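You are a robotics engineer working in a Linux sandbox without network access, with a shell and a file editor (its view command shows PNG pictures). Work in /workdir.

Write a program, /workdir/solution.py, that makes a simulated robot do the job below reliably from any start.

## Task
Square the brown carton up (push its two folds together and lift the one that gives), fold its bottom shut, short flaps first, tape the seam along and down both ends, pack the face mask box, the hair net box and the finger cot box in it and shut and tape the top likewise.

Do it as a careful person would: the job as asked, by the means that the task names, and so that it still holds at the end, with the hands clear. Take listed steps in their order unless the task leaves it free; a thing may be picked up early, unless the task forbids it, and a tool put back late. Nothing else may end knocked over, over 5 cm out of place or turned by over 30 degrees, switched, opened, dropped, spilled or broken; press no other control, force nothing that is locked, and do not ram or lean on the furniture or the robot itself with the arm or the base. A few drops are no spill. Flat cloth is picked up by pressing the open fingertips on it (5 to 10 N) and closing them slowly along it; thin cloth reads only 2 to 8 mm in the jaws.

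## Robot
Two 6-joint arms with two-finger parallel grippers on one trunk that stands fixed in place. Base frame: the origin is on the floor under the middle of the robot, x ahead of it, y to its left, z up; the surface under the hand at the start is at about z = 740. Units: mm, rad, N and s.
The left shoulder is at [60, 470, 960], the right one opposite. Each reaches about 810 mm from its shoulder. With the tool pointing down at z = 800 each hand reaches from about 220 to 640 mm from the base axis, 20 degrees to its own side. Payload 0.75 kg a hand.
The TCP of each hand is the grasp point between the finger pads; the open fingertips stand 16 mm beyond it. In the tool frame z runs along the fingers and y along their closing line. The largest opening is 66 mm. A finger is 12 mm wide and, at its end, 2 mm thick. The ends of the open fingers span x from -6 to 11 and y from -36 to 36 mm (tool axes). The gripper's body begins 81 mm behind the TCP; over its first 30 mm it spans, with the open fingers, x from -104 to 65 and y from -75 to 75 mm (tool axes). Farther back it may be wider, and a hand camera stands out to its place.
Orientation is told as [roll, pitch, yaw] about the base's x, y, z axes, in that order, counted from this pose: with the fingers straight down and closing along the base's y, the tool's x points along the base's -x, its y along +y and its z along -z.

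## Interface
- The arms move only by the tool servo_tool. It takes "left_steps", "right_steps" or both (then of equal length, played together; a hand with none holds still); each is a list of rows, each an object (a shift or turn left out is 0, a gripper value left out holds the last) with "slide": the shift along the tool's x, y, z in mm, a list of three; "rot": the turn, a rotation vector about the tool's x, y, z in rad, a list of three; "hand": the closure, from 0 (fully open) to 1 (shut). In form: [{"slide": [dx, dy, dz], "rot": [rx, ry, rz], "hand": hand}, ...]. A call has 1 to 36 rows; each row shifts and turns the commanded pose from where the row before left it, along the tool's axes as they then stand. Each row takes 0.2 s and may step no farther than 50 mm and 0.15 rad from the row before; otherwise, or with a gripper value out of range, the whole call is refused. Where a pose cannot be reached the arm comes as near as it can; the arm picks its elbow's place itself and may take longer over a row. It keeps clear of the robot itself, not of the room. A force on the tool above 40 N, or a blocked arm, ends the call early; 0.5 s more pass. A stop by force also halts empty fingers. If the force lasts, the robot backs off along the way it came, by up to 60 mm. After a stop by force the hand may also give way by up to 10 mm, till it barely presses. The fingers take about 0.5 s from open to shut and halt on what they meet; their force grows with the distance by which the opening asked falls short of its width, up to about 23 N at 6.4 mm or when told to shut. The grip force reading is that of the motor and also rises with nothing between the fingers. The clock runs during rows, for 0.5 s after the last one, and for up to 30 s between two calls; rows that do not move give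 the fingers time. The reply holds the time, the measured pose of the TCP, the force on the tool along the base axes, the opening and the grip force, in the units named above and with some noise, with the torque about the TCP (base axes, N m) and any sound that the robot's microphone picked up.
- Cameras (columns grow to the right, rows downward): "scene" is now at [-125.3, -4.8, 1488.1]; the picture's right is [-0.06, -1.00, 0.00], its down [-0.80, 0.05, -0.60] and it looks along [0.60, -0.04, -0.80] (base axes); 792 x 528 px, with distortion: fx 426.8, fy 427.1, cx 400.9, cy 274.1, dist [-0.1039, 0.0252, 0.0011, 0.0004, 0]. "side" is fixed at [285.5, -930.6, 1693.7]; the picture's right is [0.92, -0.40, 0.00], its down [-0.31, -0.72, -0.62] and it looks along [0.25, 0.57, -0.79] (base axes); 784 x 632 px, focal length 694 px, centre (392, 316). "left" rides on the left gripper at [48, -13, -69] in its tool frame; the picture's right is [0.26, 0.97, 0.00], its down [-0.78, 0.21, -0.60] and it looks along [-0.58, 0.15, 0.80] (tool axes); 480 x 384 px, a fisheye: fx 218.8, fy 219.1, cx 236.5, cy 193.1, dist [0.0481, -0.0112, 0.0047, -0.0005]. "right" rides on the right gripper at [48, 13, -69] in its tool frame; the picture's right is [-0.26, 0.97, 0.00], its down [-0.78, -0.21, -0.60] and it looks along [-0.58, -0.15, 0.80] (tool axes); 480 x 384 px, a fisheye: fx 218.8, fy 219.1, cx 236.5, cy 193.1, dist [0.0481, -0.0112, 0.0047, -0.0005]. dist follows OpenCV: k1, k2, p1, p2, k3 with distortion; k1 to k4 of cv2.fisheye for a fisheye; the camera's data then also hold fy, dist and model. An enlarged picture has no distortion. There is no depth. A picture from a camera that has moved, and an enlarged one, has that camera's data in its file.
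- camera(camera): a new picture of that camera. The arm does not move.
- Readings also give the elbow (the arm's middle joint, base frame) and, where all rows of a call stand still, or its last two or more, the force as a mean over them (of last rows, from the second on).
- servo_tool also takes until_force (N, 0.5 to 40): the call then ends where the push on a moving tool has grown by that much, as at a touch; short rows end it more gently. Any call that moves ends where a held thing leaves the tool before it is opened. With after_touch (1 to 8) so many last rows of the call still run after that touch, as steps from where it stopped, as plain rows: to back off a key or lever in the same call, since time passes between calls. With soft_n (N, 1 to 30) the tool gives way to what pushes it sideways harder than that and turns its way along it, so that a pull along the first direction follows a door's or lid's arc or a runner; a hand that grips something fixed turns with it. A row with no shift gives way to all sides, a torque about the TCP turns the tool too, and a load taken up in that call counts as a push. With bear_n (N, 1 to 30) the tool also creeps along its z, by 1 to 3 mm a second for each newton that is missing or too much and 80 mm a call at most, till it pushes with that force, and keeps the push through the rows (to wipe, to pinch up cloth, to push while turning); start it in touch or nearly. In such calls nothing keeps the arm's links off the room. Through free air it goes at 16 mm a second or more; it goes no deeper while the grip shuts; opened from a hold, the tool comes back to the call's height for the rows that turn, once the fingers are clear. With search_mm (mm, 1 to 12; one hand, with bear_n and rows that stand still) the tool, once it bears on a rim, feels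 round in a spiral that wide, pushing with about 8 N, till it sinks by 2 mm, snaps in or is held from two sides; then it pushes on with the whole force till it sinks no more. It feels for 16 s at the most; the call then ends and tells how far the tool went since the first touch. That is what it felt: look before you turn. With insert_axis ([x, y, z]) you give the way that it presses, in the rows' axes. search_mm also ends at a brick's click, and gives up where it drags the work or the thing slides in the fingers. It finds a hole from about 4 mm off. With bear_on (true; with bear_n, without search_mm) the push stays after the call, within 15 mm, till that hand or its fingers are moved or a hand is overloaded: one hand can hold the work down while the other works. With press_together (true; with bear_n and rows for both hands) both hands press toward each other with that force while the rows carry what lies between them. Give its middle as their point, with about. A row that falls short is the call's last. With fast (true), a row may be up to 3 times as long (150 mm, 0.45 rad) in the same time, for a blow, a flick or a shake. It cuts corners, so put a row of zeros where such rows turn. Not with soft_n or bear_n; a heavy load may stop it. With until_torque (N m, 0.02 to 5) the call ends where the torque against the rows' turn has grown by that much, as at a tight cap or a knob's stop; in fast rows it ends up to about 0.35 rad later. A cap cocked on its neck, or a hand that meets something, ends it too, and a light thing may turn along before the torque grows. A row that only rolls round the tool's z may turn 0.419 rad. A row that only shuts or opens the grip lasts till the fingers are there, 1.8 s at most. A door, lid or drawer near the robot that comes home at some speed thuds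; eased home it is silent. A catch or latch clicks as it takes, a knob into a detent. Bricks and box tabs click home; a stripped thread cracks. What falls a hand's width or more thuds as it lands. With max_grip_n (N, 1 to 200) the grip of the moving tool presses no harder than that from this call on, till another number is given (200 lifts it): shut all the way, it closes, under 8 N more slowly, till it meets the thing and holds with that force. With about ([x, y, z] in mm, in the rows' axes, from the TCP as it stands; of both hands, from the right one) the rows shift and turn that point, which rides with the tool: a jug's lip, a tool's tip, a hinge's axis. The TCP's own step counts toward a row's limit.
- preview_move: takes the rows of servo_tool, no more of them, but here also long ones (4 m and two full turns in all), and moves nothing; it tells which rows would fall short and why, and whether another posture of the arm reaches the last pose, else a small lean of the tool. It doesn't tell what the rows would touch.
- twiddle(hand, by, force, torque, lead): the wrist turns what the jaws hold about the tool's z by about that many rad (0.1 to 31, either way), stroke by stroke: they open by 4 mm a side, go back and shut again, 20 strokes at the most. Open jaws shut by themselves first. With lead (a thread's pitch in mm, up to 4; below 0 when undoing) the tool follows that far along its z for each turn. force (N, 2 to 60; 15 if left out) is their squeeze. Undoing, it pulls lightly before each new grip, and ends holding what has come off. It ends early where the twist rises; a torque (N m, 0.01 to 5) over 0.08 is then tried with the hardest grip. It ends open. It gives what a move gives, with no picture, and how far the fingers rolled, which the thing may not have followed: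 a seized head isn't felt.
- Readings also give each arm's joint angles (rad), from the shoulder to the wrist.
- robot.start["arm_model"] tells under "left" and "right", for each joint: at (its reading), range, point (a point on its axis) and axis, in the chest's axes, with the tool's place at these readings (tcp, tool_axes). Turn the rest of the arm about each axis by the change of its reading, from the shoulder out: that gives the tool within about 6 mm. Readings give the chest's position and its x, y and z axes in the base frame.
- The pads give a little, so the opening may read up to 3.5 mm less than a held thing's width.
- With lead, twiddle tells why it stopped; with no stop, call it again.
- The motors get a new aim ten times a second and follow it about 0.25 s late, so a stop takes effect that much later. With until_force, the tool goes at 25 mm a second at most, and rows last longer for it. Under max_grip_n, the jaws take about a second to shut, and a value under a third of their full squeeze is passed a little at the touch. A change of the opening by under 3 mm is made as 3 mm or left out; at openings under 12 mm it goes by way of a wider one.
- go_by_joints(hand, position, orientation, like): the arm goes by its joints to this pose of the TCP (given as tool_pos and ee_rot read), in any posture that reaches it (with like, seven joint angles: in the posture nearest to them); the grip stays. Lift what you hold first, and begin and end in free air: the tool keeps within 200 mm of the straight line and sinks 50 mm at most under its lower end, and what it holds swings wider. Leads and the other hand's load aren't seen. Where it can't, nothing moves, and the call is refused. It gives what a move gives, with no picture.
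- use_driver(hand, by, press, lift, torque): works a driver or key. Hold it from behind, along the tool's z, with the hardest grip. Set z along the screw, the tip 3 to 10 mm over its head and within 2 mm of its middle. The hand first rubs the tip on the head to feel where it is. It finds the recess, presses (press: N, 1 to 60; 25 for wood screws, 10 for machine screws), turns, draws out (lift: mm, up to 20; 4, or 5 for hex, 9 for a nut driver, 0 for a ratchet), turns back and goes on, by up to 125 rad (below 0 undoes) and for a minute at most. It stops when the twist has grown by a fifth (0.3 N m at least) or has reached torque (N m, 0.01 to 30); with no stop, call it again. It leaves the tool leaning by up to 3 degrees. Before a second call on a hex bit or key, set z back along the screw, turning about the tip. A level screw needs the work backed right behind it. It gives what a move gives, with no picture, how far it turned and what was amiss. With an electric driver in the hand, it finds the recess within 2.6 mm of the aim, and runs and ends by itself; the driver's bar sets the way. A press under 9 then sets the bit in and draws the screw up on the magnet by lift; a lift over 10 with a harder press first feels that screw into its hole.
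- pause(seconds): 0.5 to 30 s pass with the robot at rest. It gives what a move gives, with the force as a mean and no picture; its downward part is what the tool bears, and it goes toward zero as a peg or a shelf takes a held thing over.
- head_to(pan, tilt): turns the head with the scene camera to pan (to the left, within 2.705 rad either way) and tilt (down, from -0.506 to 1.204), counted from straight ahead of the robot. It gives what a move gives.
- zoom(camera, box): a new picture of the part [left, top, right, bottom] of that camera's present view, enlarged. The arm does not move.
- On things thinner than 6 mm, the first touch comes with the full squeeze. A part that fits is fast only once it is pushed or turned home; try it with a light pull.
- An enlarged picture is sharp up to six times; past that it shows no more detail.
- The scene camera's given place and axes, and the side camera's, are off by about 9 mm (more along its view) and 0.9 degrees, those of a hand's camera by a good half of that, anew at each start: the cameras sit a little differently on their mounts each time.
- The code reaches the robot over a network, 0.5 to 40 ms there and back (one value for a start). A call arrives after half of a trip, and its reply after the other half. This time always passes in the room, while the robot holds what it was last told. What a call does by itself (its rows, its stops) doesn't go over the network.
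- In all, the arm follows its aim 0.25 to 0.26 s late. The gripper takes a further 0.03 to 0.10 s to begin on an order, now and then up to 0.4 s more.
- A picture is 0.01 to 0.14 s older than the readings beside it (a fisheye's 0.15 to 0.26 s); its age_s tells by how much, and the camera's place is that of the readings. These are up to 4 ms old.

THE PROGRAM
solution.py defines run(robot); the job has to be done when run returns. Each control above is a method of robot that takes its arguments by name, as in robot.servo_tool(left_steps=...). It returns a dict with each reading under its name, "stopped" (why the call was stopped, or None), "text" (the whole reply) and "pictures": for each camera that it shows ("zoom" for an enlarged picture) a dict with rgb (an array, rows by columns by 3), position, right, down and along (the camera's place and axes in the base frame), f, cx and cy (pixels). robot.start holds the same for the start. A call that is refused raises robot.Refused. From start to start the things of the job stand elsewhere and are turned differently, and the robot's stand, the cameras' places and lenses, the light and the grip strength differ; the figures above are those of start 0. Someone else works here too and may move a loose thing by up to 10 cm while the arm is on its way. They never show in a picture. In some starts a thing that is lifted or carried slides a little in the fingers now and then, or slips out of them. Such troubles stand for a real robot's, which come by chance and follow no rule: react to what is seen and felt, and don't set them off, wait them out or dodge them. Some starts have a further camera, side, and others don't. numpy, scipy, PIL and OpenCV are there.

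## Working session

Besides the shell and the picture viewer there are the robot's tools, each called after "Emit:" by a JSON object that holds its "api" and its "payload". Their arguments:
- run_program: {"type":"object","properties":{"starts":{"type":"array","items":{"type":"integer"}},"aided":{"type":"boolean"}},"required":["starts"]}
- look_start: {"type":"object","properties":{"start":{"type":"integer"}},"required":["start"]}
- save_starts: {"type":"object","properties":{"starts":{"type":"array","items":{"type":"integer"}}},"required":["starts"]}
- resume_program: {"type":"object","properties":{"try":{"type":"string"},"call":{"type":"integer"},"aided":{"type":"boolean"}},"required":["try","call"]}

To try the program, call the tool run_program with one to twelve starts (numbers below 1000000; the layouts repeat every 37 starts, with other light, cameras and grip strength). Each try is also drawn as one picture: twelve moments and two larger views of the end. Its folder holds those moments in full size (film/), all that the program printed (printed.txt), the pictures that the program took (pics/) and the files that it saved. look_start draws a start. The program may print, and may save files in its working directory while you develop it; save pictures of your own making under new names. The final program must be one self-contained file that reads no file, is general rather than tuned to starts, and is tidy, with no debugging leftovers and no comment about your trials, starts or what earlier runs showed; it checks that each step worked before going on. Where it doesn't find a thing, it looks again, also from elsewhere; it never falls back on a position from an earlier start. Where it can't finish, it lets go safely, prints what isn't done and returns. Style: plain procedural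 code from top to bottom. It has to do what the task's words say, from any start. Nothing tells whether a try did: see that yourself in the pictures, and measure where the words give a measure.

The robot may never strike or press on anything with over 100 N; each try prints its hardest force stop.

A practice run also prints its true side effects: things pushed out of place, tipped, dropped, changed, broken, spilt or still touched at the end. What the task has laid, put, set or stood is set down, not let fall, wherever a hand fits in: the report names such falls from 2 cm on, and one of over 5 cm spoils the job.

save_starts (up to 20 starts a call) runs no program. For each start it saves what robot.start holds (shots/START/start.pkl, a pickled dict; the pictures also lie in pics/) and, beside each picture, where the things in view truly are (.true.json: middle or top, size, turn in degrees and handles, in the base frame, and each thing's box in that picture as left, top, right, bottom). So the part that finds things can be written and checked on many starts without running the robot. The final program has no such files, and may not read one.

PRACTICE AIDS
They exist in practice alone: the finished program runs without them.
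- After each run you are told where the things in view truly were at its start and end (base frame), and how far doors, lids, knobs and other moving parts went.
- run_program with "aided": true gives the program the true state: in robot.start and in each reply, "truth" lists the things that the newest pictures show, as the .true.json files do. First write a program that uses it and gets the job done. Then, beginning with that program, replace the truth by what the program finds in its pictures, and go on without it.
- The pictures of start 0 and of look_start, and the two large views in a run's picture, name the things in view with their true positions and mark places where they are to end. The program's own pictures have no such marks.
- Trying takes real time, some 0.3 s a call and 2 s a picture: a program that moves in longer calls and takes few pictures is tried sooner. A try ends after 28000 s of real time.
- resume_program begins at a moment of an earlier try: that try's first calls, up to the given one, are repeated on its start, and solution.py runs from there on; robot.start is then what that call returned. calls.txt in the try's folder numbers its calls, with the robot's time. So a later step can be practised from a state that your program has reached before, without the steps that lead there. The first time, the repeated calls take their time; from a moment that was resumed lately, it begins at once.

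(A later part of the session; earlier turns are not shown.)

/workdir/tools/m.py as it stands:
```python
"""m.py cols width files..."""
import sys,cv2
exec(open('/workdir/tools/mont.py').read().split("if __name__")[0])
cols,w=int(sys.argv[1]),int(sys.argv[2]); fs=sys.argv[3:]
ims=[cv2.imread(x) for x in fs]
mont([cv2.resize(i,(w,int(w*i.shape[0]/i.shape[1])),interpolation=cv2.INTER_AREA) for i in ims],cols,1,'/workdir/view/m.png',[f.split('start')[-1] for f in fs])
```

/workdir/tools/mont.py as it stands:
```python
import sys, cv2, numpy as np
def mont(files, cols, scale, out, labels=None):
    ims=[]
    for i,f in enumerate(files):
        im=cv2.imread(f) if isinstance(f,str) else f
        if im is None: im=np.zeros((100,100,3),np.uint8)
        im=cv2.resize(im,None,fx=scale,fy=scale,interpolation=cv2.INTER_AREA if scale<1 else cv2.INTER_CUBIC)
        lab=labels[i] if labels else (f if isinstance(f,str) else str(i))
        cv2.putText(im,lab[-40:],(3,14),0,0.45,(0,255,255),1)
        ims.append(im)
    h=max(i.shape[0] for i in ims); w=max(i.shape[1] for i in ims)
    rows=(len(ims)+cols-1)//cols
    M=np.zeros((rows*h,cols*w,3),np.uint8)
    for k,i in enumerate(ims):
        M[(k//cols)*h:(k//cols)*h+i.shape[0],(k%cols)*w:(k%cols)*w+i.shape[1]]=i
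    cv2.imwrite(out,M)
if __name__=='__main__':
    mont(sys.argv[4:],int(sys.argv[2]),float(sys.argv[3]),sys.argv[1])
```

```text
truly, at the start (base frame, mm): brown carton middle [336.0, -182.0, 742.0], turned -100.0 degrees; face mask box middle [532.0, 84.0, 765.0], turned -98.0 degrees; brown carton inside top [292.0, -174.0, 828.0], turned -100.0 degrees; hair net box middle [445.0, 96.0, 763.0], turned -98.0 degrees; finger cot box middle [360.0, 108.0, 761.0], turned -98.0 degrees; brown carton left wall middle [342.0, -148.0, 749.0], turned to 2.0 degrees (shut 90.0, open 0.0); brown carton left top flap middle [431.0, -164.0, 749.0], turned to 0.0 degrees (shut 90.0, open 0.0); brown carton front top flap middle [428.0, -199.0, 742.0], turned to 0.0 degrees (shut 90.0, open 0.0); brown carton left bottom flap middle [254.0, -131.0, 749.0], turned to 0.0 degrees (shut 90.0, open 0.0); brown carton back wall middle [305.0, -349.0, 752.0], turned to 178.0 degrees (shut 90.0, open 0.0); brown carton front bottom flap middle [244.0, -165.0, 742.0], turned to 0.0 degrees (shut 90.0, open 0.0); brown carton back top flap middle [397.0, -366.0, 752.0], turned to 0.0 degrees (shut 90.0, open 0.0); order tray middle [445.0, 96.0, 745.0], turned -98.0 degrees; brown carton back bottom flap middle [213.0, -332.0, 752.0], turned to 0.0 degrees (shut 90.0, open 0.0); brown carton right wall middle [298.0, -384.0, 745.0], turned to 2.0 degrees (shut 90.0, open 0.0); brown carton right top flap middle [387.0, -400.0, 745.0], turned to -0.0 degrees (shut 90.0, open 0.0)
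truly, at the end (base frame, mm): brown carton middle [465.0, -187.0, 792.0], turned -69.0 degrees; face mask box middle [367.0, -171.0, 768.0], turned -70.0 degrees; brown carton inside top [384.0, -218.0, 748.0], turned -69.0 degrees; hair net box middle [368.0, -170.0, 808.0], turned -70.0 degrees; finger cot box middle [407.0, -277.0, 764.0], turned 110.0 degrees; red tape gun middle [336.0, -554.0, 769.0], turned -6.0 degrees; brown carton right top flap middle [411.0, -295.0, 839.0], turned to 89.9 degrees (shut 90.0, open 0.0); brown carton right wall middle [428.0, -335.0, 792.0], turned to 87.7 degrees (shut 90.0, open 0.0); brown carton back top flap middle [345.0, -239.0, 843.0], turned to 90.2 degrees (shut 90.0, open 0.0); brown carton back wall middle [305.0, -254.0, 792.0], turned to 92.3 degrees (shut 90.0, open 0.0); brown carton right bottom flap middle [411.0, -295.0, 745.0], turned to 89.7 degrees (shut 90.0, open 0.0); brown carton front top flap middle [424.0, -202.0, 843.0], turned to 90.2 degrees (shut 90.0, open 0.0)
truly, parts that move: brown carton left wall turns from 90 (shut) to 0 (open) degrees: 2 at the start, 2 to 115.4 on the way, 87.7 at the end; brown carton left top flap turns from 90 (shut) to 0 (open) degrees: 0 at the start, 0 to 94 on the way, 89.9 at the end; brown carton front top flap turns from 90 (shut) to 0 (open) degrees: 0 at the start, -1.1 to 90.3 on the way, 90.2 at the end; brown carton left bottom flap turns from 90 (shut) to 0 (open) degrees: 0 at the start, 0 to 98.4 on the way, 89.7 at the end; brown carton back wall turns from 90 (shut) to 0 (open) degrees: 178 at the start, 64.6 to 178 on the way, 92.3 at the end; brown carton front bottom flap turns from 90 (shut) to 0 (open) degrees: 0 at the start, -1.2 to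 90.3 on the way, 90 at the end; brown carton back top flap turns from 90 (shut) to 0 (open) degrees: 0 at the start, -0.7 to 90.3 on the way, 90.2 at the end; brown carton back bottom flap turns from 90 (shut) to 0 (open) degrees: 0 at the start, -1 to 90.3 on the way, 90 at the end
The carton is packed and taped shut.

start 181: the program ran to its end; ended at 1280 s after 778 calls; force stops 0; side effects: none; picture: runs/107_start181/film.png
truly, at the start (base frame, mm): brown carton middle [503.0, -185.0, 742.0], turned -90.0 degrees; face mask box middle [591.0, 75.0, 765.0], turned -90.0 degrees; brown carton inside top [458.0, -185.0, 828.0], turned -90.0 degrees; hair net box middle [503.0, 75.0, 763.0], turned -90.0 degrees; finger cot box middle [417.0, 75.0, 761.0], turned -90.0 degrees; brown carton back bottom flap middle [409.0, -355.0, 752.0], turned to 0.0 degrees (shut 90.0, open 0.0); brown carton back wall middle [503.0, -355.0, 752.0], turned to 178.0 degrees (shut 90.0, open 0.0); brown carton front bottom flap middle [409.0, -185.0, 742.0], turned to 0.0 degrees (shut 90.0, open 0.0); brown carton back top flap middle [597.0, -355.0, 752.0], turned to 0.0 degrees (shut 90.0, open 0.0); brown carton left bottom flap middle [413.0, -150.0, 749.0], turned to 0.0 degrees (shut 90.0, open 0.0); brown carton left wall middle [503.0, -150.0, 749.0], turned to 2.0 degrees (shut 90.0, open 0.0); brown carton front top flap middle [597.0, -185.0, 742.0], turned to 0.0 degrees (shut 90.0, open 0.0); brown carton left top flap middle [593.0, -150.0, 749.0], turned to 0.0 degrees (shut 90.0, open 0.0); red tape gun middle [523.0, -600.0, 769.0], turned 0.0 degrees
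truly, at the end (base frame, mm): brown carton middle [452.0, -164.0, 792.0], turned -70.0 degrees; face mask box middle [355.0, -145.0, 768.0], turned -69.0 degrees; brown carton inside top [370.0, -194.0, 748.0], turned -70.0 degrees; hair net box middle [356.0, -145.0, 808.0], turned -70.0 degrees; finger cot box middle [394.0, -254.0, 764.0], turned 110.0 degrees; red tape gun middle [509.0, -603.0, 769.0], turned 0.0 degrees; brown carton right top flap middle [397.0, -271.0, 839.0], turned to 89.9 degrees (shut 90.0, open 0.0); brown carton right wall middle [413.0, -311.0, 792.0], turned to 87.7 degrees (shut 90.0, open 0.0); brown carton back top flap middle [332.0, -215.0, 843.0], turned to 90.2 degrees (shut 90.0, open 0.0); brown carton back wall middle [291.0, -230.0, 792.0], turned to 92.3 degrees (shut 90.0, open 0.0)
truly, parts that move: brown carton back bottom flap turns from 90 (shut) to 0 (open) degrees: 0 at the start, -0.9 to 90.3 on the way, 90 at the end; brown carton back wall turns from 90 (shut) to 0 (open) degrees: 178 at the start, 63.4 to 178 on the way, 92.3 at the end; brown carton front bottom flap turns from 90 (shut) to 0 (open) degrees: 0 at the start, -1.6 to 90.3 on the way, 90 at the end; brown carton back top flap turns from 90 (shut) to 0 (open) degrees: 0 at the start, -1.2 to 90.3 on the way, 90.2 at the end; brown carton left bottom flap turns from 90 (shut) to 0 (open) degrees: 0 at the start, 0 to 99.6 on the way, 89.7 at the end; brown carton left wall turns from 90 (shut) to 0 (open) degrees: 2 at the start, 2 to 116.6 on the way, 87.7 at the end; brown carton front top flap turns from 90 (shut) to 0 (open) degrees: 0 at the start, -1.6 to 90.3 on the way, 90.2 at the end; brown carton left top flap turns from 90 (shut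) to 0 (open) degrees: 0 at the start, 0 to 95.5 on the way, 89.9 at the end
The carton is packed and taped shut.

start 182: the program ran to its end; ended at 1287 s after 791 calls; force stops 0; side effects: none; picture: runs/107_start182/film.png
truly, at the start (base frame, mm): brown carton middle [376.0, -173.0, 742.0], turned -91.0 degrees; face mask box middle [592.0, 65.0, 765.0], turned -86.0 degrees; brown carton inside top [331.0, -172.0, 828.0], turned -91.0 degrees; hair net box middle [504.0, 59.0, 763.0], turned -86.0 degrees; finger cot box middle [419.0, 54.0, 761.0], turned -86.0 degrees; brown carton left bottom flap middle [287.0, -136.0, 749.0], turned to 0.0 degrees (shut 90.0, open 0.0); brown carton front bottom flap middle [282.0, -171.0, 742.0], turned to 0.0 degrees (shut 90.0, open 0.0); brown carton left wall middle [377.0, -138.0, 749.0], turned to 2.0 degrees (shut 90.0, open 0.0); order tray middle [504.0, 59.0, 745.0], turned -86.0 degrees; brown carton left top flap middle [467.0, -140.0, 749.0], turned to 0.0 degrees (shut 90.0, open 0.0); brown carton back bottom flap middle [278.0, -341.0, 752.0], turned to 0.0 degrees (shut 90.0, open 0.0); brown carton front top flap middle [470.0, -176.0, 742.0], turned to 0.0 degrees (shut 90.0, open 0.0); brown carton back wall middle [371.0, -343.0, 752.0], turned to 178.0 degrees (shut 90.0, open 0.0); brown carton right bottom flap middle [281.0, -376.0, 745.0], turned to -0.0 degrees (shut 90.0, open 0.0); brown carton right wall middle [371.0, -378.0, 745.0], turned to 2.0 degrees (shut 90.0, open 0.0); brown carton back top flap middle [465.0, -346.0, 752.0], turned to 0.0 degrees (shut 90.0, open 0.0)
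truly, at the end (base frame, mm): brown carton middle [458.0, -179.0, 792.0], turned -70.0 degrees; face mask box middle [363.0, -160.0, 768.0], turned -70.0 degrees; brown carton inside top [376.0, -208.0, 748.0], turned -70.0 degrees; hair net box middle [363.0, -158.0, 808.0], turned -71.0 degrees; finger cot box middle [399.0, -267.0, 764.0], turned 110.0 degrees; red tape gun middle [383.0, -571.0, 769.0], turned -23.0 degrees; brown carton right top flap middle [403.0, -286.0, 839.0], turned to 89.9 degrees (shut 90.0, open 0.0); brown carton right wall middle [419.0, -326.0, 792.0], turned to 87.7 degrees (shut 90.0, open 0.0); brown carton back top flap middle [337.0, -229.0, 843.0], turned to 90.2 degrees (shut 90.0, open 0.0); brown carton back wall middle [297.0, -244.0, 792.0], turned to 92.3 degrees (shut 90.0, open 0.0); brown carton right bottom flap middle [403.0, -286.0, 745.0], turned to 89.7 degrees (shut 90.0, open 0.0); brown carton front top flap middle [417.0, -193.0, 843.0], turned to 90.2 degrees (shut 90.0, open 0.0)
truly, parts that move: brown carton left bottom flap turns from 90 (shut) to 0 (open) degrees: 0 at the start, 0 to 100.5 on the way, 89.7 at the end; brown carton front bottom flap turns from 90 (shut) to 0 (open) degrees: 0 at the start, -1.5 to 90.3 on the way, 90 at the end; brown carton left wall turns from 90 (shut) to 0 (open) degrees: 2 at the start, 2 to 115.1 on the way, 87.7 at the end; brown carton left top flap turns from 90 (shut) to 0 (open) degrees: 0 at the start, 0 to 96.7 on the way, 89.9 at the end; brown carton back bottom flap turns from 90 (shut) to 0 (open) degrees: 0 at the start, -2.1 to 90.3 on the way, 90 at the end; brown carton front top flap turns from 90 (shut) to 0 (open) degrees: 0 at the start,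 -1.1 to 90.3 on the way, 90.2 at the end; brown carton back wall turns from 90 (shut) to 0 (open) degrees: 178 at the start, 64.9 to 178 on the way, 92.3 at the end; brown carton right bottom flap turns from 90 (shut) to 0 (open) degrees: -0 at the start, -0 to 111.2 on the way, 89.7 at the end
Once more, because a move was stopped: stopped in row 11 (right hand): the held thing left the tool; the commanded pose is now the measured one
The carton is packed and taped shut.

start 183: the program ran to its end; ended at 1187 s after 730 calls; force stops 0; side effects: none; picture: runs/107_start183/film.png
truly, at the start (base frame, mm): brown carton middle [331.0, -70.0, 742.0], turned -72.0 degrees; face mask box middle [287.0, 335.0, 765.0], turned 1.0 degrees; brown carton inside top [288.0, -83.0, 828.0], turned -72.0 degrees; hair net box middle [288.0, 247.0, 763.0], turned 1.0 degrees; finger cot box middle [289.0, 161.0, 761.0], turned 1.0 degrees; brown carton left wall middle [320.0, -36.0, 749.0], turned to 2.0 degrees (shut 90.0, open 0.0); brown carton left top flap middle [406.0, -9.0, 749.0], turned to 0.0 degrees (shut 90.0, open 0.0); brown carton front top flap middle [420.0, -41.0, 742.0], turned to 0.0 degrees (shut 90.0, open 0.0); brown carton left bottom flap middle [234.0, -63.0, 749.0], turned to 0.0 degrees (shut 90.0, open 0.0); brown carton front bottom flap middle [241.0, -98.0, 742.0], turned to 0.0 degrees (shut 90.0, open 0.0); brown carton back wall middle [382.0, -232.0, 752.0], turned to 178.0 degrees (shut 90.0, open 0.0); brown carton back top flap middle [472.0, -203.0, 752.0], turned to 0.0 degrees (shut 90.0, open 0.0); brown carton back bottom flap middle [293.0, -260.0, 752.0], turned to 0.0 degrees (shut 90.0, open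 0.0); order tray middle [288.0, 247.0, 745.0], turned 1.0 degrees; red tape gun middle [380.0, -426.0, 769.0], turned -12.0 degrees
truly, at the end (base frame, mm): brown carton middle [454.0, -164.0, 792.0], turned -69.0 degrees; face mask box middle [353.0, -149.0, 768.0], turned 111.0 degrees; brown carton inside top [373.0, -195.0, 748.0], turned -69.0 degrees; hair net box middle [355.0, -149.0, 808.0], turned 111.0 degrees; finger cot box middle [394.0, -255.0, 764.0], turned -69.0 degrees; red tape gun middle [371.0, -426.0, 769.0], turned -13.0 degrees; brown carton right top flap middle [401.0, -272.0, 839.0], turned to 89.9 degrees (shut 90.0, open 0.0); brown carton right wall middle [418.0, -312.0, 792.0], turned to 87.7 degrees (shut 90.0, open 0.0); brown carton back top flap middle [335.0, -217.0, 843.0], turned to 90.2 degrees (shut 90.0, open 0.0); brown carton back wall middle [294.0, -233.0, 792.0], turned to 92.3 degrees (shut 90.0, open 0.0)
truly, parts that move: brown carton left wall turns from 90 (shut) to 0 (open) degrees: 2 at the start, 2 to 116.2 on the way, 87.7 at the end; brown carton left top flap turns from 90 (shut) to 0 (open) degrees: 0 at the start, 0 to 95.7 on the way, 89.9 at the end; brown carton front top flap turns from 90 (shut) to 0 (open) degrees: 0 at the start, -0.9 to 90.3 on the way, 90.2 at the end; brown carton left bottom flap turns from 90 (shut) to 0 (open) degrees: 0 at the start, 0 to 99.9 on the way, 89.7 at the end; brown carton front bottom flap turns from 90 (shut) to 0 (open) degrees: 0 at the start, -1.1 to 90.3 on the way, 90 at the end; brown carton back wall turns from 90 (shut) to 0 (open) degrees: 178 at the start, 63.8 to 178 on the way, 92.3 at the end; brown carton back top flap turns from 90 (shut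) to 0 (open) degrees: 0 at the start, -1 to 90.3 on the way, 90.2 at the end; brown carton back bottom flap turns from 90 (shut) to 0 (open) degrees: 0 at the start, -0.8 to 90.3 on the way, 90 at the end
The carton is packed and taped shut.

start 184: the program ran to its end; ended at 1179 s after 750 calls; force stops 0; side effects: none; picture: runs/107_start184/film.png
truly, at the start (base frame, mm): brown carton middle [353.0, -185.0, 742.0], turned -90.0 degrees; face mask box middle [399.0, 149.0, 765.0], turned 75.0 degrees; brown carton inside top [308.0, -185.0, 828.0], turned -90.0 degrees; hair net box middle [484.0, 126.0, 763.0], turned 75.0 degrees; finger cot box middle [567.0, 104.0, 761.0], turned 75.0 degrees; order tray middle [484.0, 126.0, 745.0], turned 75.0 degrees; brown carton left wall middle [353.0, -150.0, 749.0], turned to 2.0 degrees (shut 90.0, open 0.0); brown carton left bottom flap middle [263.0, -150.0, 749.0], turned to 0.0 degrees (shut 90.0, open 0.0); brown carton left top flap middle [443.0, -150.0, 749.0], turned to 0.0 degrees (shut 90.0, open 0.0); brown carton front bottom flap middle [259.0, -185.0, 742.0], turned to 0.0 degrees (shut 90.0, open 0.0); brown carton front top flap middle [447.0, -185.0, 742.0], turned to 0.0 degrees (shut 90.0, open 0.0); brown carton back bottom flap middle [259.0, -355.0, 752.0], turned to 0.0 degrees (shut 90.0, open 0.0); brown carton back wall middle [353.0, -355.0, 752.0], turned to 178.0 degrees (shut 90.0, open 0.0); brown carton right bottom flap middle [263.0, -390.0, 745.0], turned to -0.0 degrees (shut 90.0, open 0.0); brown carton back top flap middle [447.0, -355.0, 752.0], turned to 0.0 degrees (shut 90.0, open 0.0); brown carton right wall middle [353.0, -390.0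, 745.0], turned to 2.0 degrees (shut 90.0, open 0.0)
truly, at the end (base frame, mm): brown carton middle [452.0, -165.0, 792.0], turned -69.0 degrees; face mask box middle [352.0, -148.0, 768.0], turned 110.0 degrees; brown carton inside top [371.0, -196.0, 748.0], turned -69.0 degrees; hair net box middle [352.0, -148.0, 808.0], turned 110.0 degrees; finger cot box middle [393.0, -254.0, 764.0], turned -69.0 degrees; red tape gun middle [363.0, -599.0, 769.0], turned 0.0 degrees; brown carton right top flap middle [398.0, -273.0, 839.0], turned to 89.9 degrees (shut 90.0, open 0.0); brown carton right wall middle [414.0, -313.0, 792.0], turned to 87.7 degrees (shut 90.0, open 0.0); brown carton back top flap middle [332.0, -217.0, 843.0], turned to 90.2 degrees (shut 90.0, open 0.0); brown carton back wall middle [292.0, -232.0, 792.0], turned to 92.3 degrees (shut 90.0, open 0.0); brown carton right bottom flap middle [398.0, -273.0, 745.0], turned to 89.7 degrees (shut 90.0, open 0.0)
truly, parts that move: brown carton left wall turns from 90 (shut) to 0 (open) degrees: 2 at the start, 2 to 115.1 on the way, 87.7 at the end; brown carton left bottom flap turns from 90 (shut) to 0 (open) degrees: 0 at the start, 0 to 102.1 on the way, 89.7 at the end; brown carton left top flap turns from 90 (shut) to 0 (open) degrees: 0 at the start, 0 to 97 on the way, 89.9 at the end; brown carton front bottom flap turns from 90 (shut) to 0 (open) degrees: 0 at the start, -1.2 to 90.3 on the way, 90 at the end; brown carton front top flap turns from 90 (shut) to 0 (open) degrees: 0 at the start, -1 to 90.3 on the way, 90.2 at the end; brown carton back bottom flap turns from 90 (shut) to 0 (open) degrees: 0 at the start, -0.9 to 90.3 on the way, 90 at the end; brown carton back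 wall turns from 90 (shut) to 0 (open) degrees: 178 at the start, 64.9 to 178 on the way, 92.3 at the end; brown carton right bottom flap turns from 90 (shut) to 0 (open) degrees: -0 at the start, -0 to 110.2 on the way, 89.7 at the end
The carton is packed and taped shut.

start 202: the program ran to its end; ended at 1214 s after 747 calls; force stops 0; side effects: none; picture: runs/107_start202/film.png
truly, at the start (base frame, mm): brown carton middle [389.0, -265.0, 742.0], turned -75.0 degrees; face mask box middle [463.0, -45.0, 765.0], turned -177.0 degrees; brown carton inside top [346.0, -277.0, 828.0], turned -75.0 degrees; hair net box middle [458.0, 43.0, 763.0], turned -177.0 degrees; finger cot box middle [453.0, 129.0, 761.0], turned -177.0 degrees; order tray middle [458.0, 43.0, 745.0], turned -177.0 degrees; brown carton left wall middle [379.0, -231.0, 749.0], turned to 2.0 degrees (shut 90.0, open 0.0); brown carton left top flap middle [466.0, -207.0, 749.0], turned to 0.0 degrees (shut 90.0, open 0.0); brown carton left bottom flap middle [293.0, -255.0, 749.0], turned to 0.0 degrees (shut 90.0, open 0.0); brown carton front bottom flap middle [298.0, -290.0, 742.0], turned to 0.0 degrees (shut 90.0, open 0.0); brown carton back wall middle [434.0, -429.0, 752.0], turned to 178.0 degrees (shut 90.0, open 0.0); brown carton front top flap middle [479.0, -240.0, 742.0], turned to 0.0 degrees (shut 90.0, open 0.0); brown carton back bottom flap middle [343.0, -454.0, 752.0], turned to 0.0 degrees (shut 90.0, open 0.0); brown carton right wall middle [443.0, -463.0, 745.0], turned to 2.0 degrees (shut 90.0, open 0.0); brown carton back top flap middle [524.0, -404.0, 752.0], turned to 0.0 degrees (shut 90.0, open 0.0); brown carton right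 bottom flap middle [356.0, -486.0, 745.0], turned to -0.0 degrees (shut 90.0, open 0.0)
truly, at the end (base frame, mm): brown carton middle [448.0, -235.0, 792.0], turned -72.0 degrees; face mask box middle [351.0, -213.0, 768.0], turned 108.0 degrees; brown carton inside top [365.0, -262.0, 748.0], turned -72.0 degrees; hair net box middle [351.0, -213.0, 808.0], turned 108.0 degrees; finger cot box middle [388.0, -325.0, 764.0], turned -72.0 degrees; brown carton right top flap middle [389.0, -340.0, 839.0], turned to 89.9 degrees (shut 90.0, open 0.0); red tape gun middle [403.0, -672.0, 769.0], turned 20.0 degrees; brown carton right wall middle [404.0, -381.0, 792.0], turned to 87.7 degrees (shut 90.0, open 0.0); brown carton back top flap middle [326.0, -282.0, 843.0], turned to 90.2 degrees (shut 90.0, open 0.0); brown carton back wall middle [285.0, -295.0, 792.0], turned to 92.3 degrees (shut 90.0, open 0.0); brown carton front top flap middle [407.0, -249.0, 843.0], turned to 90.2 degrees (shut 90.0, open 0.0); brown carton right bottom flap middle [389.0, -340.0, 745.0], turned to 89.7 degrees (shut 90.0, open 0.0); brown carton back bottom flap middle [326.0, -282.0, 742.0], turned to 90.0 degrees (shut 90.0, open 0.0); brown carton left top flap middle [343.0, -190.0, 839.0], turned to 89.9 degrees (shut 90.0, open 0.0)
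truly, parts that move: brown carton left wall turns from 90 (shut) to 0 (open) degrees: 2 at the start, 2 to 116.4 on the way, 87.7 at the end; brown carton left top flap turns from 90 (shut) to 0 (open) degrees: 0 at the start, -0.1 to 97 on the way, 89.9 at the end; brown carton left bottom flap turns from 90 (shut) to 0 (open) degrees: 0 at the start, 0 to 99.7 on the way, 89.7 at the end; brown carton front bottom flap turns from 90 (shut) to 0 (open) degrees: 0 at the start, -1.5 to 90.3 on the way, 90 at the end; brown carton back wall turns from 90 (shut) to 0 (open) degrees: 178 at the start, 63.6 to 178 on the way, 92.3 at the end; brown carton front top flap turns from 90 (shut) to 0 (open) degrees: 0 at the start, -2.2 to 90.3 on the way, 90.2 at the end; brown carton back bottom flap turns from 90 (shut) to 0 (open) degrees: 0 at the start, -2.1 to 90.3 on the way, 90 at the end; brown carton right wall turns from 90 (shut) to 0 (open) degrees: 2 at the start, 2 to 116.4 on the way, 87.7 at the end
Once more, because the right arm fell short
The carton is packed and taped shut.
```

```bash
cd /workdir; cat dev/s4.py; ls runs/107_start175/pics/*.png | sed 's/.*\///' | sort -n | tail -32 | tr '\n' ' '
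```

```text
# ---------------------------------------------------------------- turning over and packing

def flipping_rolls(hand):
    """The right hand rolls the carton either way round, while it spins on the left fingertips."""
    if hand == 'left':
        return [lambda e, t: lean(-e, 82)]
    return [lambda e, t, way=way: turn(e, way * 180 * (1 - t)) @ lean(e, 99 - 18 * t) for way in (-1, 1)]


def flipping_stations(c, e, c2, e2):
    return turning_stations(vec(*c[:2], BOTTOM_UP - 24), e, vec(*c2[:2], UPRIGHT + 24), e2, 915)


def gun_rest():
    """A place for the gun, its present one if that will do, where it is not in the way of turning the carton over."""
    def cost(place):
        return np.linalg.norm(place_change(S['place']['tape gun'], place) * (1, 1, 2)) / 1500

    def merit(place):
        yield from gun_room(place)
        S['things'].update(gun_blocks(place))
        yield best_roll('right', flipping_rolls('right'), flipping_stations(*S['work'], *S['work'])[::2])[0] / 0.7
        yield min(slack('right', raising(place))[0], slack('right', laying(place, HANGING))[0]) / 0.2

    things = dict(S['things'])
    S['things']['carton'] = upright(S['work'][0] + Z * BOTTOM_UP, S['work'][1], (126, 90, 137))
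    places = [vec(x, y, yaw) for x in range(400, 561, 20) for y in range(-680, -440, 20) for yaw in (0, 20)]
    place = best_of([S['place']['tape gun']] + places, cost, merit); plan_note('gun', place, cost, merit)
    S['things'] = things
    return place


def flip():
    """Turns the carton on its taped bottom."""
    c2, e2 = S['work']
    withdraw(*HANDS)
    c, e, _, _ = find_standing(BOTTOM_UP, [90] * 4)
    S['things']['carton'] = upright(vec(*c[:2], TABLE), e, (126, 90, 190))
    move([aim('left')], [aim('right')], grip={'left': 0, 'right': 60})
    turn_over({h: flipping_rolls(h) for h in HANDS}, flipping_stations(c, e, c2, e2))
    S['things']['carton'], S['place']['carton'] = upright(vec(*c2[:2], UPRIGHT), e2, (126, 90, 140)), vec(*c2[:2], azimuth(e2))


def size_of(name):
    return S['size'].get(name, BOXES[name])


def hold_box(hand, name, centre, axes):
    """Notes where a box is in a hand's own frame; axes has its length, width and height as columns."""
    p, R = pose(hand)
    centre = centre + axes[:, 1] * ((p - centre) @ axes[:, 1])
    S['carried'], S['box'] = name, (R.T @ (centre - p), R.T @ axes)
    S['held'][hand] = np.array([np.r_[R.T @ (centre + axes[:, 0] * k * (BOXES[name][0] / 2 - 22) - p), 36] for k in (-1, 0, 1)])


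def box_at(centre, axes):
    """The pose of the hand that has the box, for the box to be at a place."""
    R = axes @ S['box'][1].T
    return centre - R @ S['box'][0], R


def in_carton(p):
    c, axes, half = S['things']['carton']
    return bool((np.abs(axes @ (p - c)) < half)[:2].all())


def box_grips(name, b, d):
    """The ways to grip a box, the best first: its ease, the hand, the level direction that the hand leans to, and by how much.
    The left hand leans outward on one end and leaves the other end to the right hand, which alone reaches into the carton."""
    def worth(comfort, hand, _, tilt):
        return comfort / 50 + (min(comfort, 0.12) * 5 + tilt / 50 if hand == 'left' else min(comfort, 0.5) * 3.1)

    grips = [('right', n, 0) for n in (d, -d)] + [('left', n, tilt) for tilt in (52, 46, 40) for n in (d, -d) if not in_carton(b)]
    if in_carton(b):
        grips = [g for g in grips if g[1] @ (b - S['things']['carton'][0]) >= 0]
    ignore = ('table', 'back', 'tray', *BOXES) + ('carton',) * in_carton(b)
    eases = [ease(g[0], [shifted(on_box(name, b, *g), Z * up) for up in (70, 0)], 66, ignore)[0] for g in grips]; say('grips', np.round(eases, 1))
    return [g for _, g in sorted(zip(eases, grips), key=lambda t: -worth(t[0], *t[1]))]


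def on_box(name, b, hand, n, tilt):
    return b + n * (min(54 - tilt / 2, BOXES[name][0] / 2 - 17) if hand == 'left' else -28) + Z * 5, lean(n, tilt)


def off_neighbours(name, at):
    """A pose for gripping a box, moved as far along the closing line as it takes to keep the fingertips off the other boxes."""
    def room(mm):
        tips = vec(*[(*at[0] + at[1] @ vec(x, mm + y, 12), 0) for x in (-6, 11) for y in (-35, 35)])
        return min(6, gap_to(tips, others)) - abs(mm) / 10

    others, play = [S['things'][other] for other in BOXES if other != name and other in S['things']], 30 - size_of(name)[1] / 2
    return shifted(at, at[1][:, 1] * max(np.linspace(-play, play, 9), key=room)) if others else at


def grasp(hand, name):
    """Shuts a hand gently on a box; the opening tells which side of it is up."""
    jaws(hand, 0, max_grip_n=10); bnote('gripped', name, hand)
    if not BOXES[name][2] - 6 < width(hand) < BOXES[name][1] + 5:
        raise Failed('the %s box was missed' % name)
    S['size'][name] = BOXES[name][[0, 1, 2] if width(hand) + 1 > BOXES[name][1:].mean() else [0, 2, 1]]


def pick_box(name):
    def hover(b, d):
        grip[:] = next(g for g in box_grips(name, b, d) if g[0] == hand)
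        enter(hand, [shifted(on_box(name, b, *grip), Z * up) for up in (height, 0)], grip=66, rest=3)

    for other in BOXES:
        if other != name and other in S['things']:
            with suppress(Failed):
                find_box(other)
    grip, (b, d) = [], find_box(name)
    hand, height = box_grips(name, b, d)[0][0], 200 if in_carton(b) else 70
    b, d = hovering((b, d), lambda **options: find_box(name, **options), hover, hand)
    n, axes = d * np.sign(d @ grip[1]), S['things'][name][1].T
    at = off_neighbours(name, on_box(name, b, hand, n, grip[2])); say('aside', np.round(at[0] - on_box(name, b, hand, n, grip[2])[0]))
    go(hand, shifted(at, Z * (height - 25)))
    settle(hand)
    go(hand, at, step=10, rest=1)
    if lag(hand)[2] > -10:
        settle(hand)
    grasp(hand, name)
    del S['things'][name]
    hold_box(hand, name, b, axes if n @ d > 0 else axes * (-1, -1, 1))
    go(hand, shifted(at, Z * (height + 10)), step=15); bnote('lifted', name, hand)


def find_held_box(name, hand, pic):
    """Measures where a box is that a hand holds; returns its middle and axes."""
    def placed(x):
        return p + R @ S['box'][0] + axes @ x[:3], axes @ rotm(np.radians(x[3:]))

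    def draw(x):
        return drawn(pic, [corners(slab(placed(x)[0], placed(x)[1].T, size_of(name) / 2))])

    p, R = pose(hand)
    axes = R @ S['box'][1]
    x, _, bad = fit(pic, box_in(pic, name, p[2] + 15), draw, np.zeros(6), (10, 3, 5, 2, 7, 2), (24, 24, 12, 6, 3)); held_note(name, pic, draw(x), x, bad, placed(x)[0])
    return placed(x * (bad < 0.6))


def hand_over(name):
    """Shows the box to the right hand, which takes it by its free end."""
    def taking(back):
        return centre + axes @ vec(-27 - back, 0, 6 + back * 0.65), axes @ lean(X, 0)

    centre, axes = vec(375, np.clip(S['things']['carton'][0][1] + 240, 20, 70), 965), turn(X, 18) @ level(Y)
    travel('left', box_at(centre, axes), pace=0.08)
    travel('right', (centre + axes @ vec(-72, 0, 88), axes @ turn(Y, -30) @ lean(X, 0)), grip=66)
    settle('left')
    drive({'right': [S['q']['right']] * 2})
    centre, axes = find_held_box(name, 'left', hand_look('right'))
    go('right', taking(40))
    settle('right'); bnote('shown', name, 'left')
    go('right', taking(0), step=10, rest=1)
    settle('right')
    grasp('right', name)
    hold_box('right', name, centre, axes)
    unload('left')
    jaws('left', 66)
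    go('left', backed(aim('left'), 110), step=20); bnote('taken', name, 'right')


def berth(name):
    """Where a box goes in the carton, along it and above its floor: the first left, another on it if the flaps will shut, one right."""
    taken = list(S['packed'].values())
    if not taken:
        return -52, 0
    first = size_of(next(iter(S['packed'])))[2]
    if not any(floor for _, floor in taken) and (first + size_of(name)[2] < 87 or len(taken) > 1):
        return -52, first
    return 63, 0


def find_open(**options):
    """The middle and the long direction of the upright, open carton."""
    c, e, _, _ = find_standing(UPRIGHT, [0] * 4, **options)
    S['things']['carton'] = upright(c, e, (126, 90, 140))
    return c, e


def stow(name, c, e):
    """Lowers the box in the right hand into the carton, lets go, and looks whether it lies there."""
    def at(s, z):
        return box_at(c + e * np.sign(along) * s + Z * (z + size_of(name)[2] / 2 - 45), level(e * np.sign(along)))

    def hover(*carton):
        nonlocal c, e
        c, e = carton
        enter('right', [at(40, 215), at(abs(along), floor)], pace=0.08, rest=2)

    along, floor = berth(name)
    c, e = hovering((c, e), find_open, hover, free=['left'], within=12)
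    go('right', at(40, 130), step=15)
    settle('right'); bnote('over', name, 'right')
    go('right', at(40, 100), at(abs(along), 90), at(abs(along), floor + 12), step=10); bnote('in', name, 'right')
    go('right', at(abs(along), floor - 3), step=4, rest=1); bnote('down', name, 'right')
    jaws('right', 66)
    unload('right')
    S['place'][name + ' box'] = vec(*(c + e * along)[:2], azimuth(e))
    go('right', at(abs(along), floor + 45), at(40, 130), at(40, 200), step=15, rest=2); bnote('left', name, 'right')
    pic, top = hand_look('right'), c + e * along + Z * (floor + size_of(name)[2] - 45)
    share = sampled(pic, box_in(pic, name, top[2]), top + table_grid(range(-15, 16, 5), range(-15, 16, 5), 0)).mean(); held_note(name, pic, drawn(pic, [corners(upright(top, e, (15, 15, 1)))]), vec(share * 100), 0, top)
    if share < 0.3:
        raise Failed('the %s box is not seen in the carton' % name)
    S['packed'][name] = along, floor


def pack(name):
    """Takes a box from wherever it is, on the table or in a hand, and lays it in the carton."""
    check_hands()
    for h in HANDS[::-1]:
        if not holding(h):
            jaws(h, 66)
            withdraw(h)
    c, e = find_open(free=[h for h in HANDS if not holding(h)])
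    if not any(map(holding, HANDS)):
        pick_box(name)
    if holding('left'):
        hand_over(name)
    stow(name, c, e)


def set_down(hand, name):
    """Lays the box in a hand on a free spot of the table."""
    def at(place, up):
        return box_at(vec(*place[:2], TABLE + size_of(name)[2] / 2 + up), level(heading(place[2])))

    def merit(place):
        yield 1 if on_table([vec(*place[:2], 0) - X * 70]) else -9
        yield ease(hand, [at(place, 120), at(place, 15)], 66, ('table',))[0]

    places = [(x, y * SIDE[hand], yaw) for x in (350, 420, 490) for y in range(50, 700, 70) for yaw in range(0, 360, 45)]
    place = best_of(places, lambda _: 0, merit)
    enter(hand, [at(place, 120), at(place, -3)])
    go(hand, at(place, 20))
    go(hand, at(place, -3), step=4, rest=1)
    jaws(hand, 66)
    unload(hand)
423_zoom.png 424_zoom.png 425_zoom.png 429_left.png 432_right.png 439_zoom.png 440_zoom.png 467_zoom.png 468_zoom.png 469_zoom.png 470_zoom.png 471_zoom.png 472_zoom.png 473_zoom.png 474_zoom.png 478_left.png 494_right.png 506_zoom.png 507_zoom.png 515_right.png 527_zoom.png 528_zoom.png 536_right.png 547_zoom.png 548_zoom.png 556_right.png 568_zoom.png 569_zoom.png 574_right.png 584_zoom.png 585_zoom.png 592_right.png 
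```

```bash
cd /workdir/runs/107_start175/pics && python3 /workdir/tools/m.py 4 380 474_zoom.png 478_left.png 494_right.png 507_zoom.png 515_right.png 528_zoom.png 536_right.png 548_zoom.png 556_right.png 574_right.png 585_zoom.png 592_right.png; cd /workdir; sed -n 435,475p runs/107_start175/calls.txt | tr '\n' ';'
```

```text
435 711.9 s servo_tool;436 712.8 s servo_tool;437 713.7 s servo_tool;438 714.7 s servo_tool;439 716.4 s servo_tool;440 718.3 s servo_tool;441 720.0 s servo_tool;442 722.9 s servo_tool;443 724.2 s go_by_joints;444 726.5 s servo_tool;445 729.9 s servo_tool;446 730.8 s servo_tool;447 731.7 s servo_tool;448 731.7 s camera;449 733.1 s servo_tool;450 734.0 s servo_tool;451 735.0 s servo_tool;452 736.7 s servo_tool;453 737.6 s servo_tool;454 742.3 s servo_tool;455 744.0 s servo_tool;456 745.1 s servo_tool;457 749.3 s servo_tool;458 750.0 s go_by_joints;459 750.0 s zoom;460 750.1 s zoom;461 751.0 s servo_tool;462 754.3 s servo_tool;463 755.2 s servo_tool;464 756.2 s servo_tool;465 757.1 s servo_tool;466 758.0 s servo_tool;467 758.9 s servo_tool;468 758.9 s camera;469 760.5 s servo_tool;470 762.4 s servo_tool;471 763.4 s servo_tool;472 764.3 s servo_tool;473 765.2 s servo_tool;474 766.1 s servo_tool;475 770.6 s servo_tool;
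```

View /workdir/view/m.png

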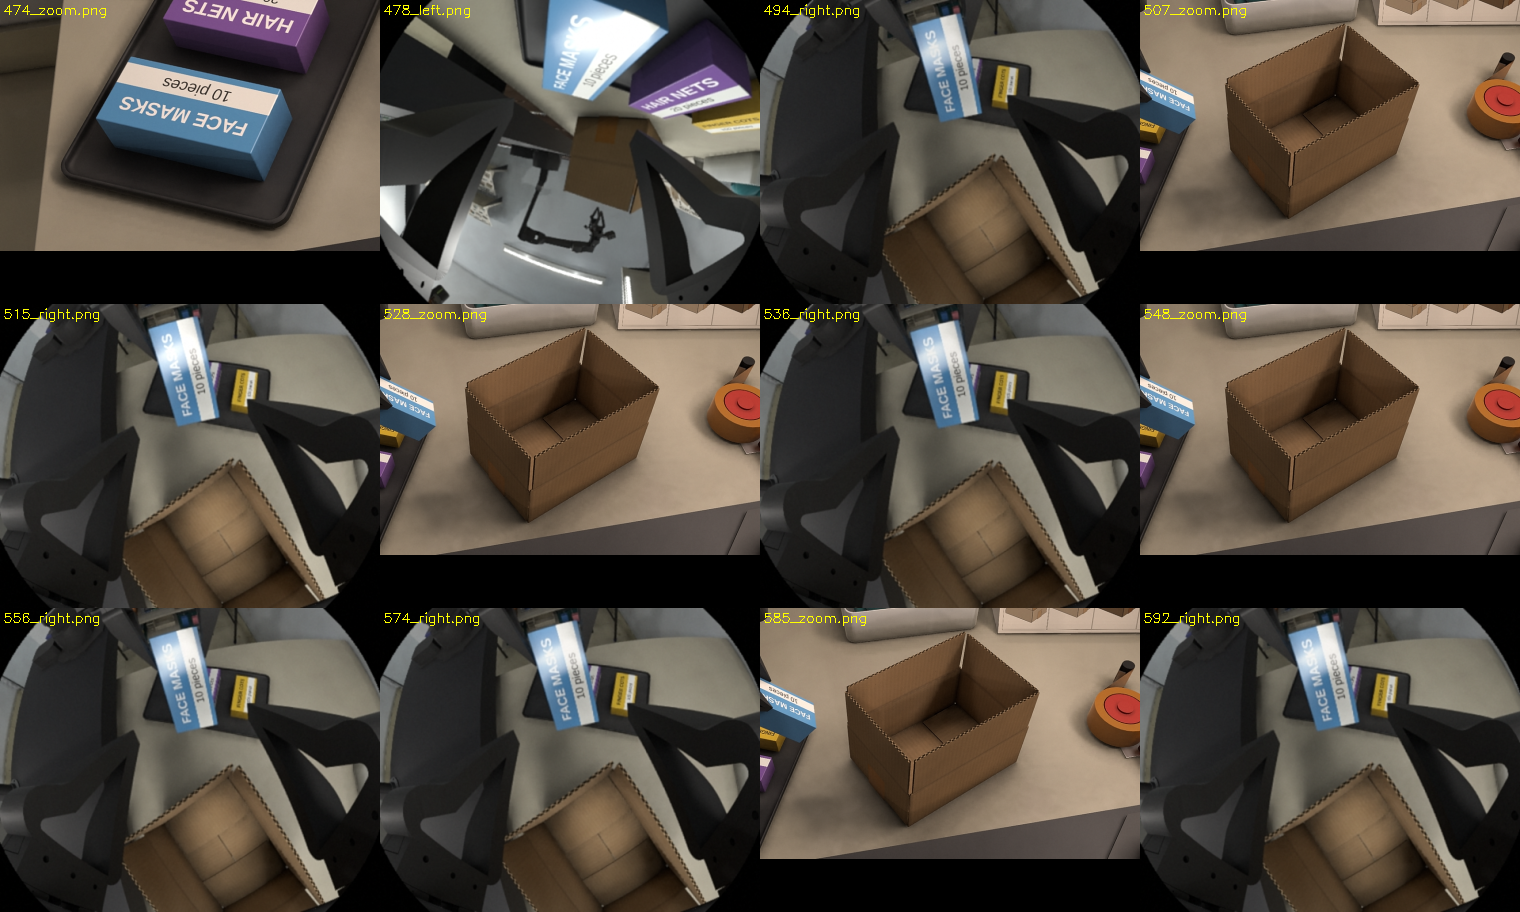

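```bash
cd /workdir && ./mk.sh dev/t1.py && grep -c "def note" solution.py
```

```text
1
```

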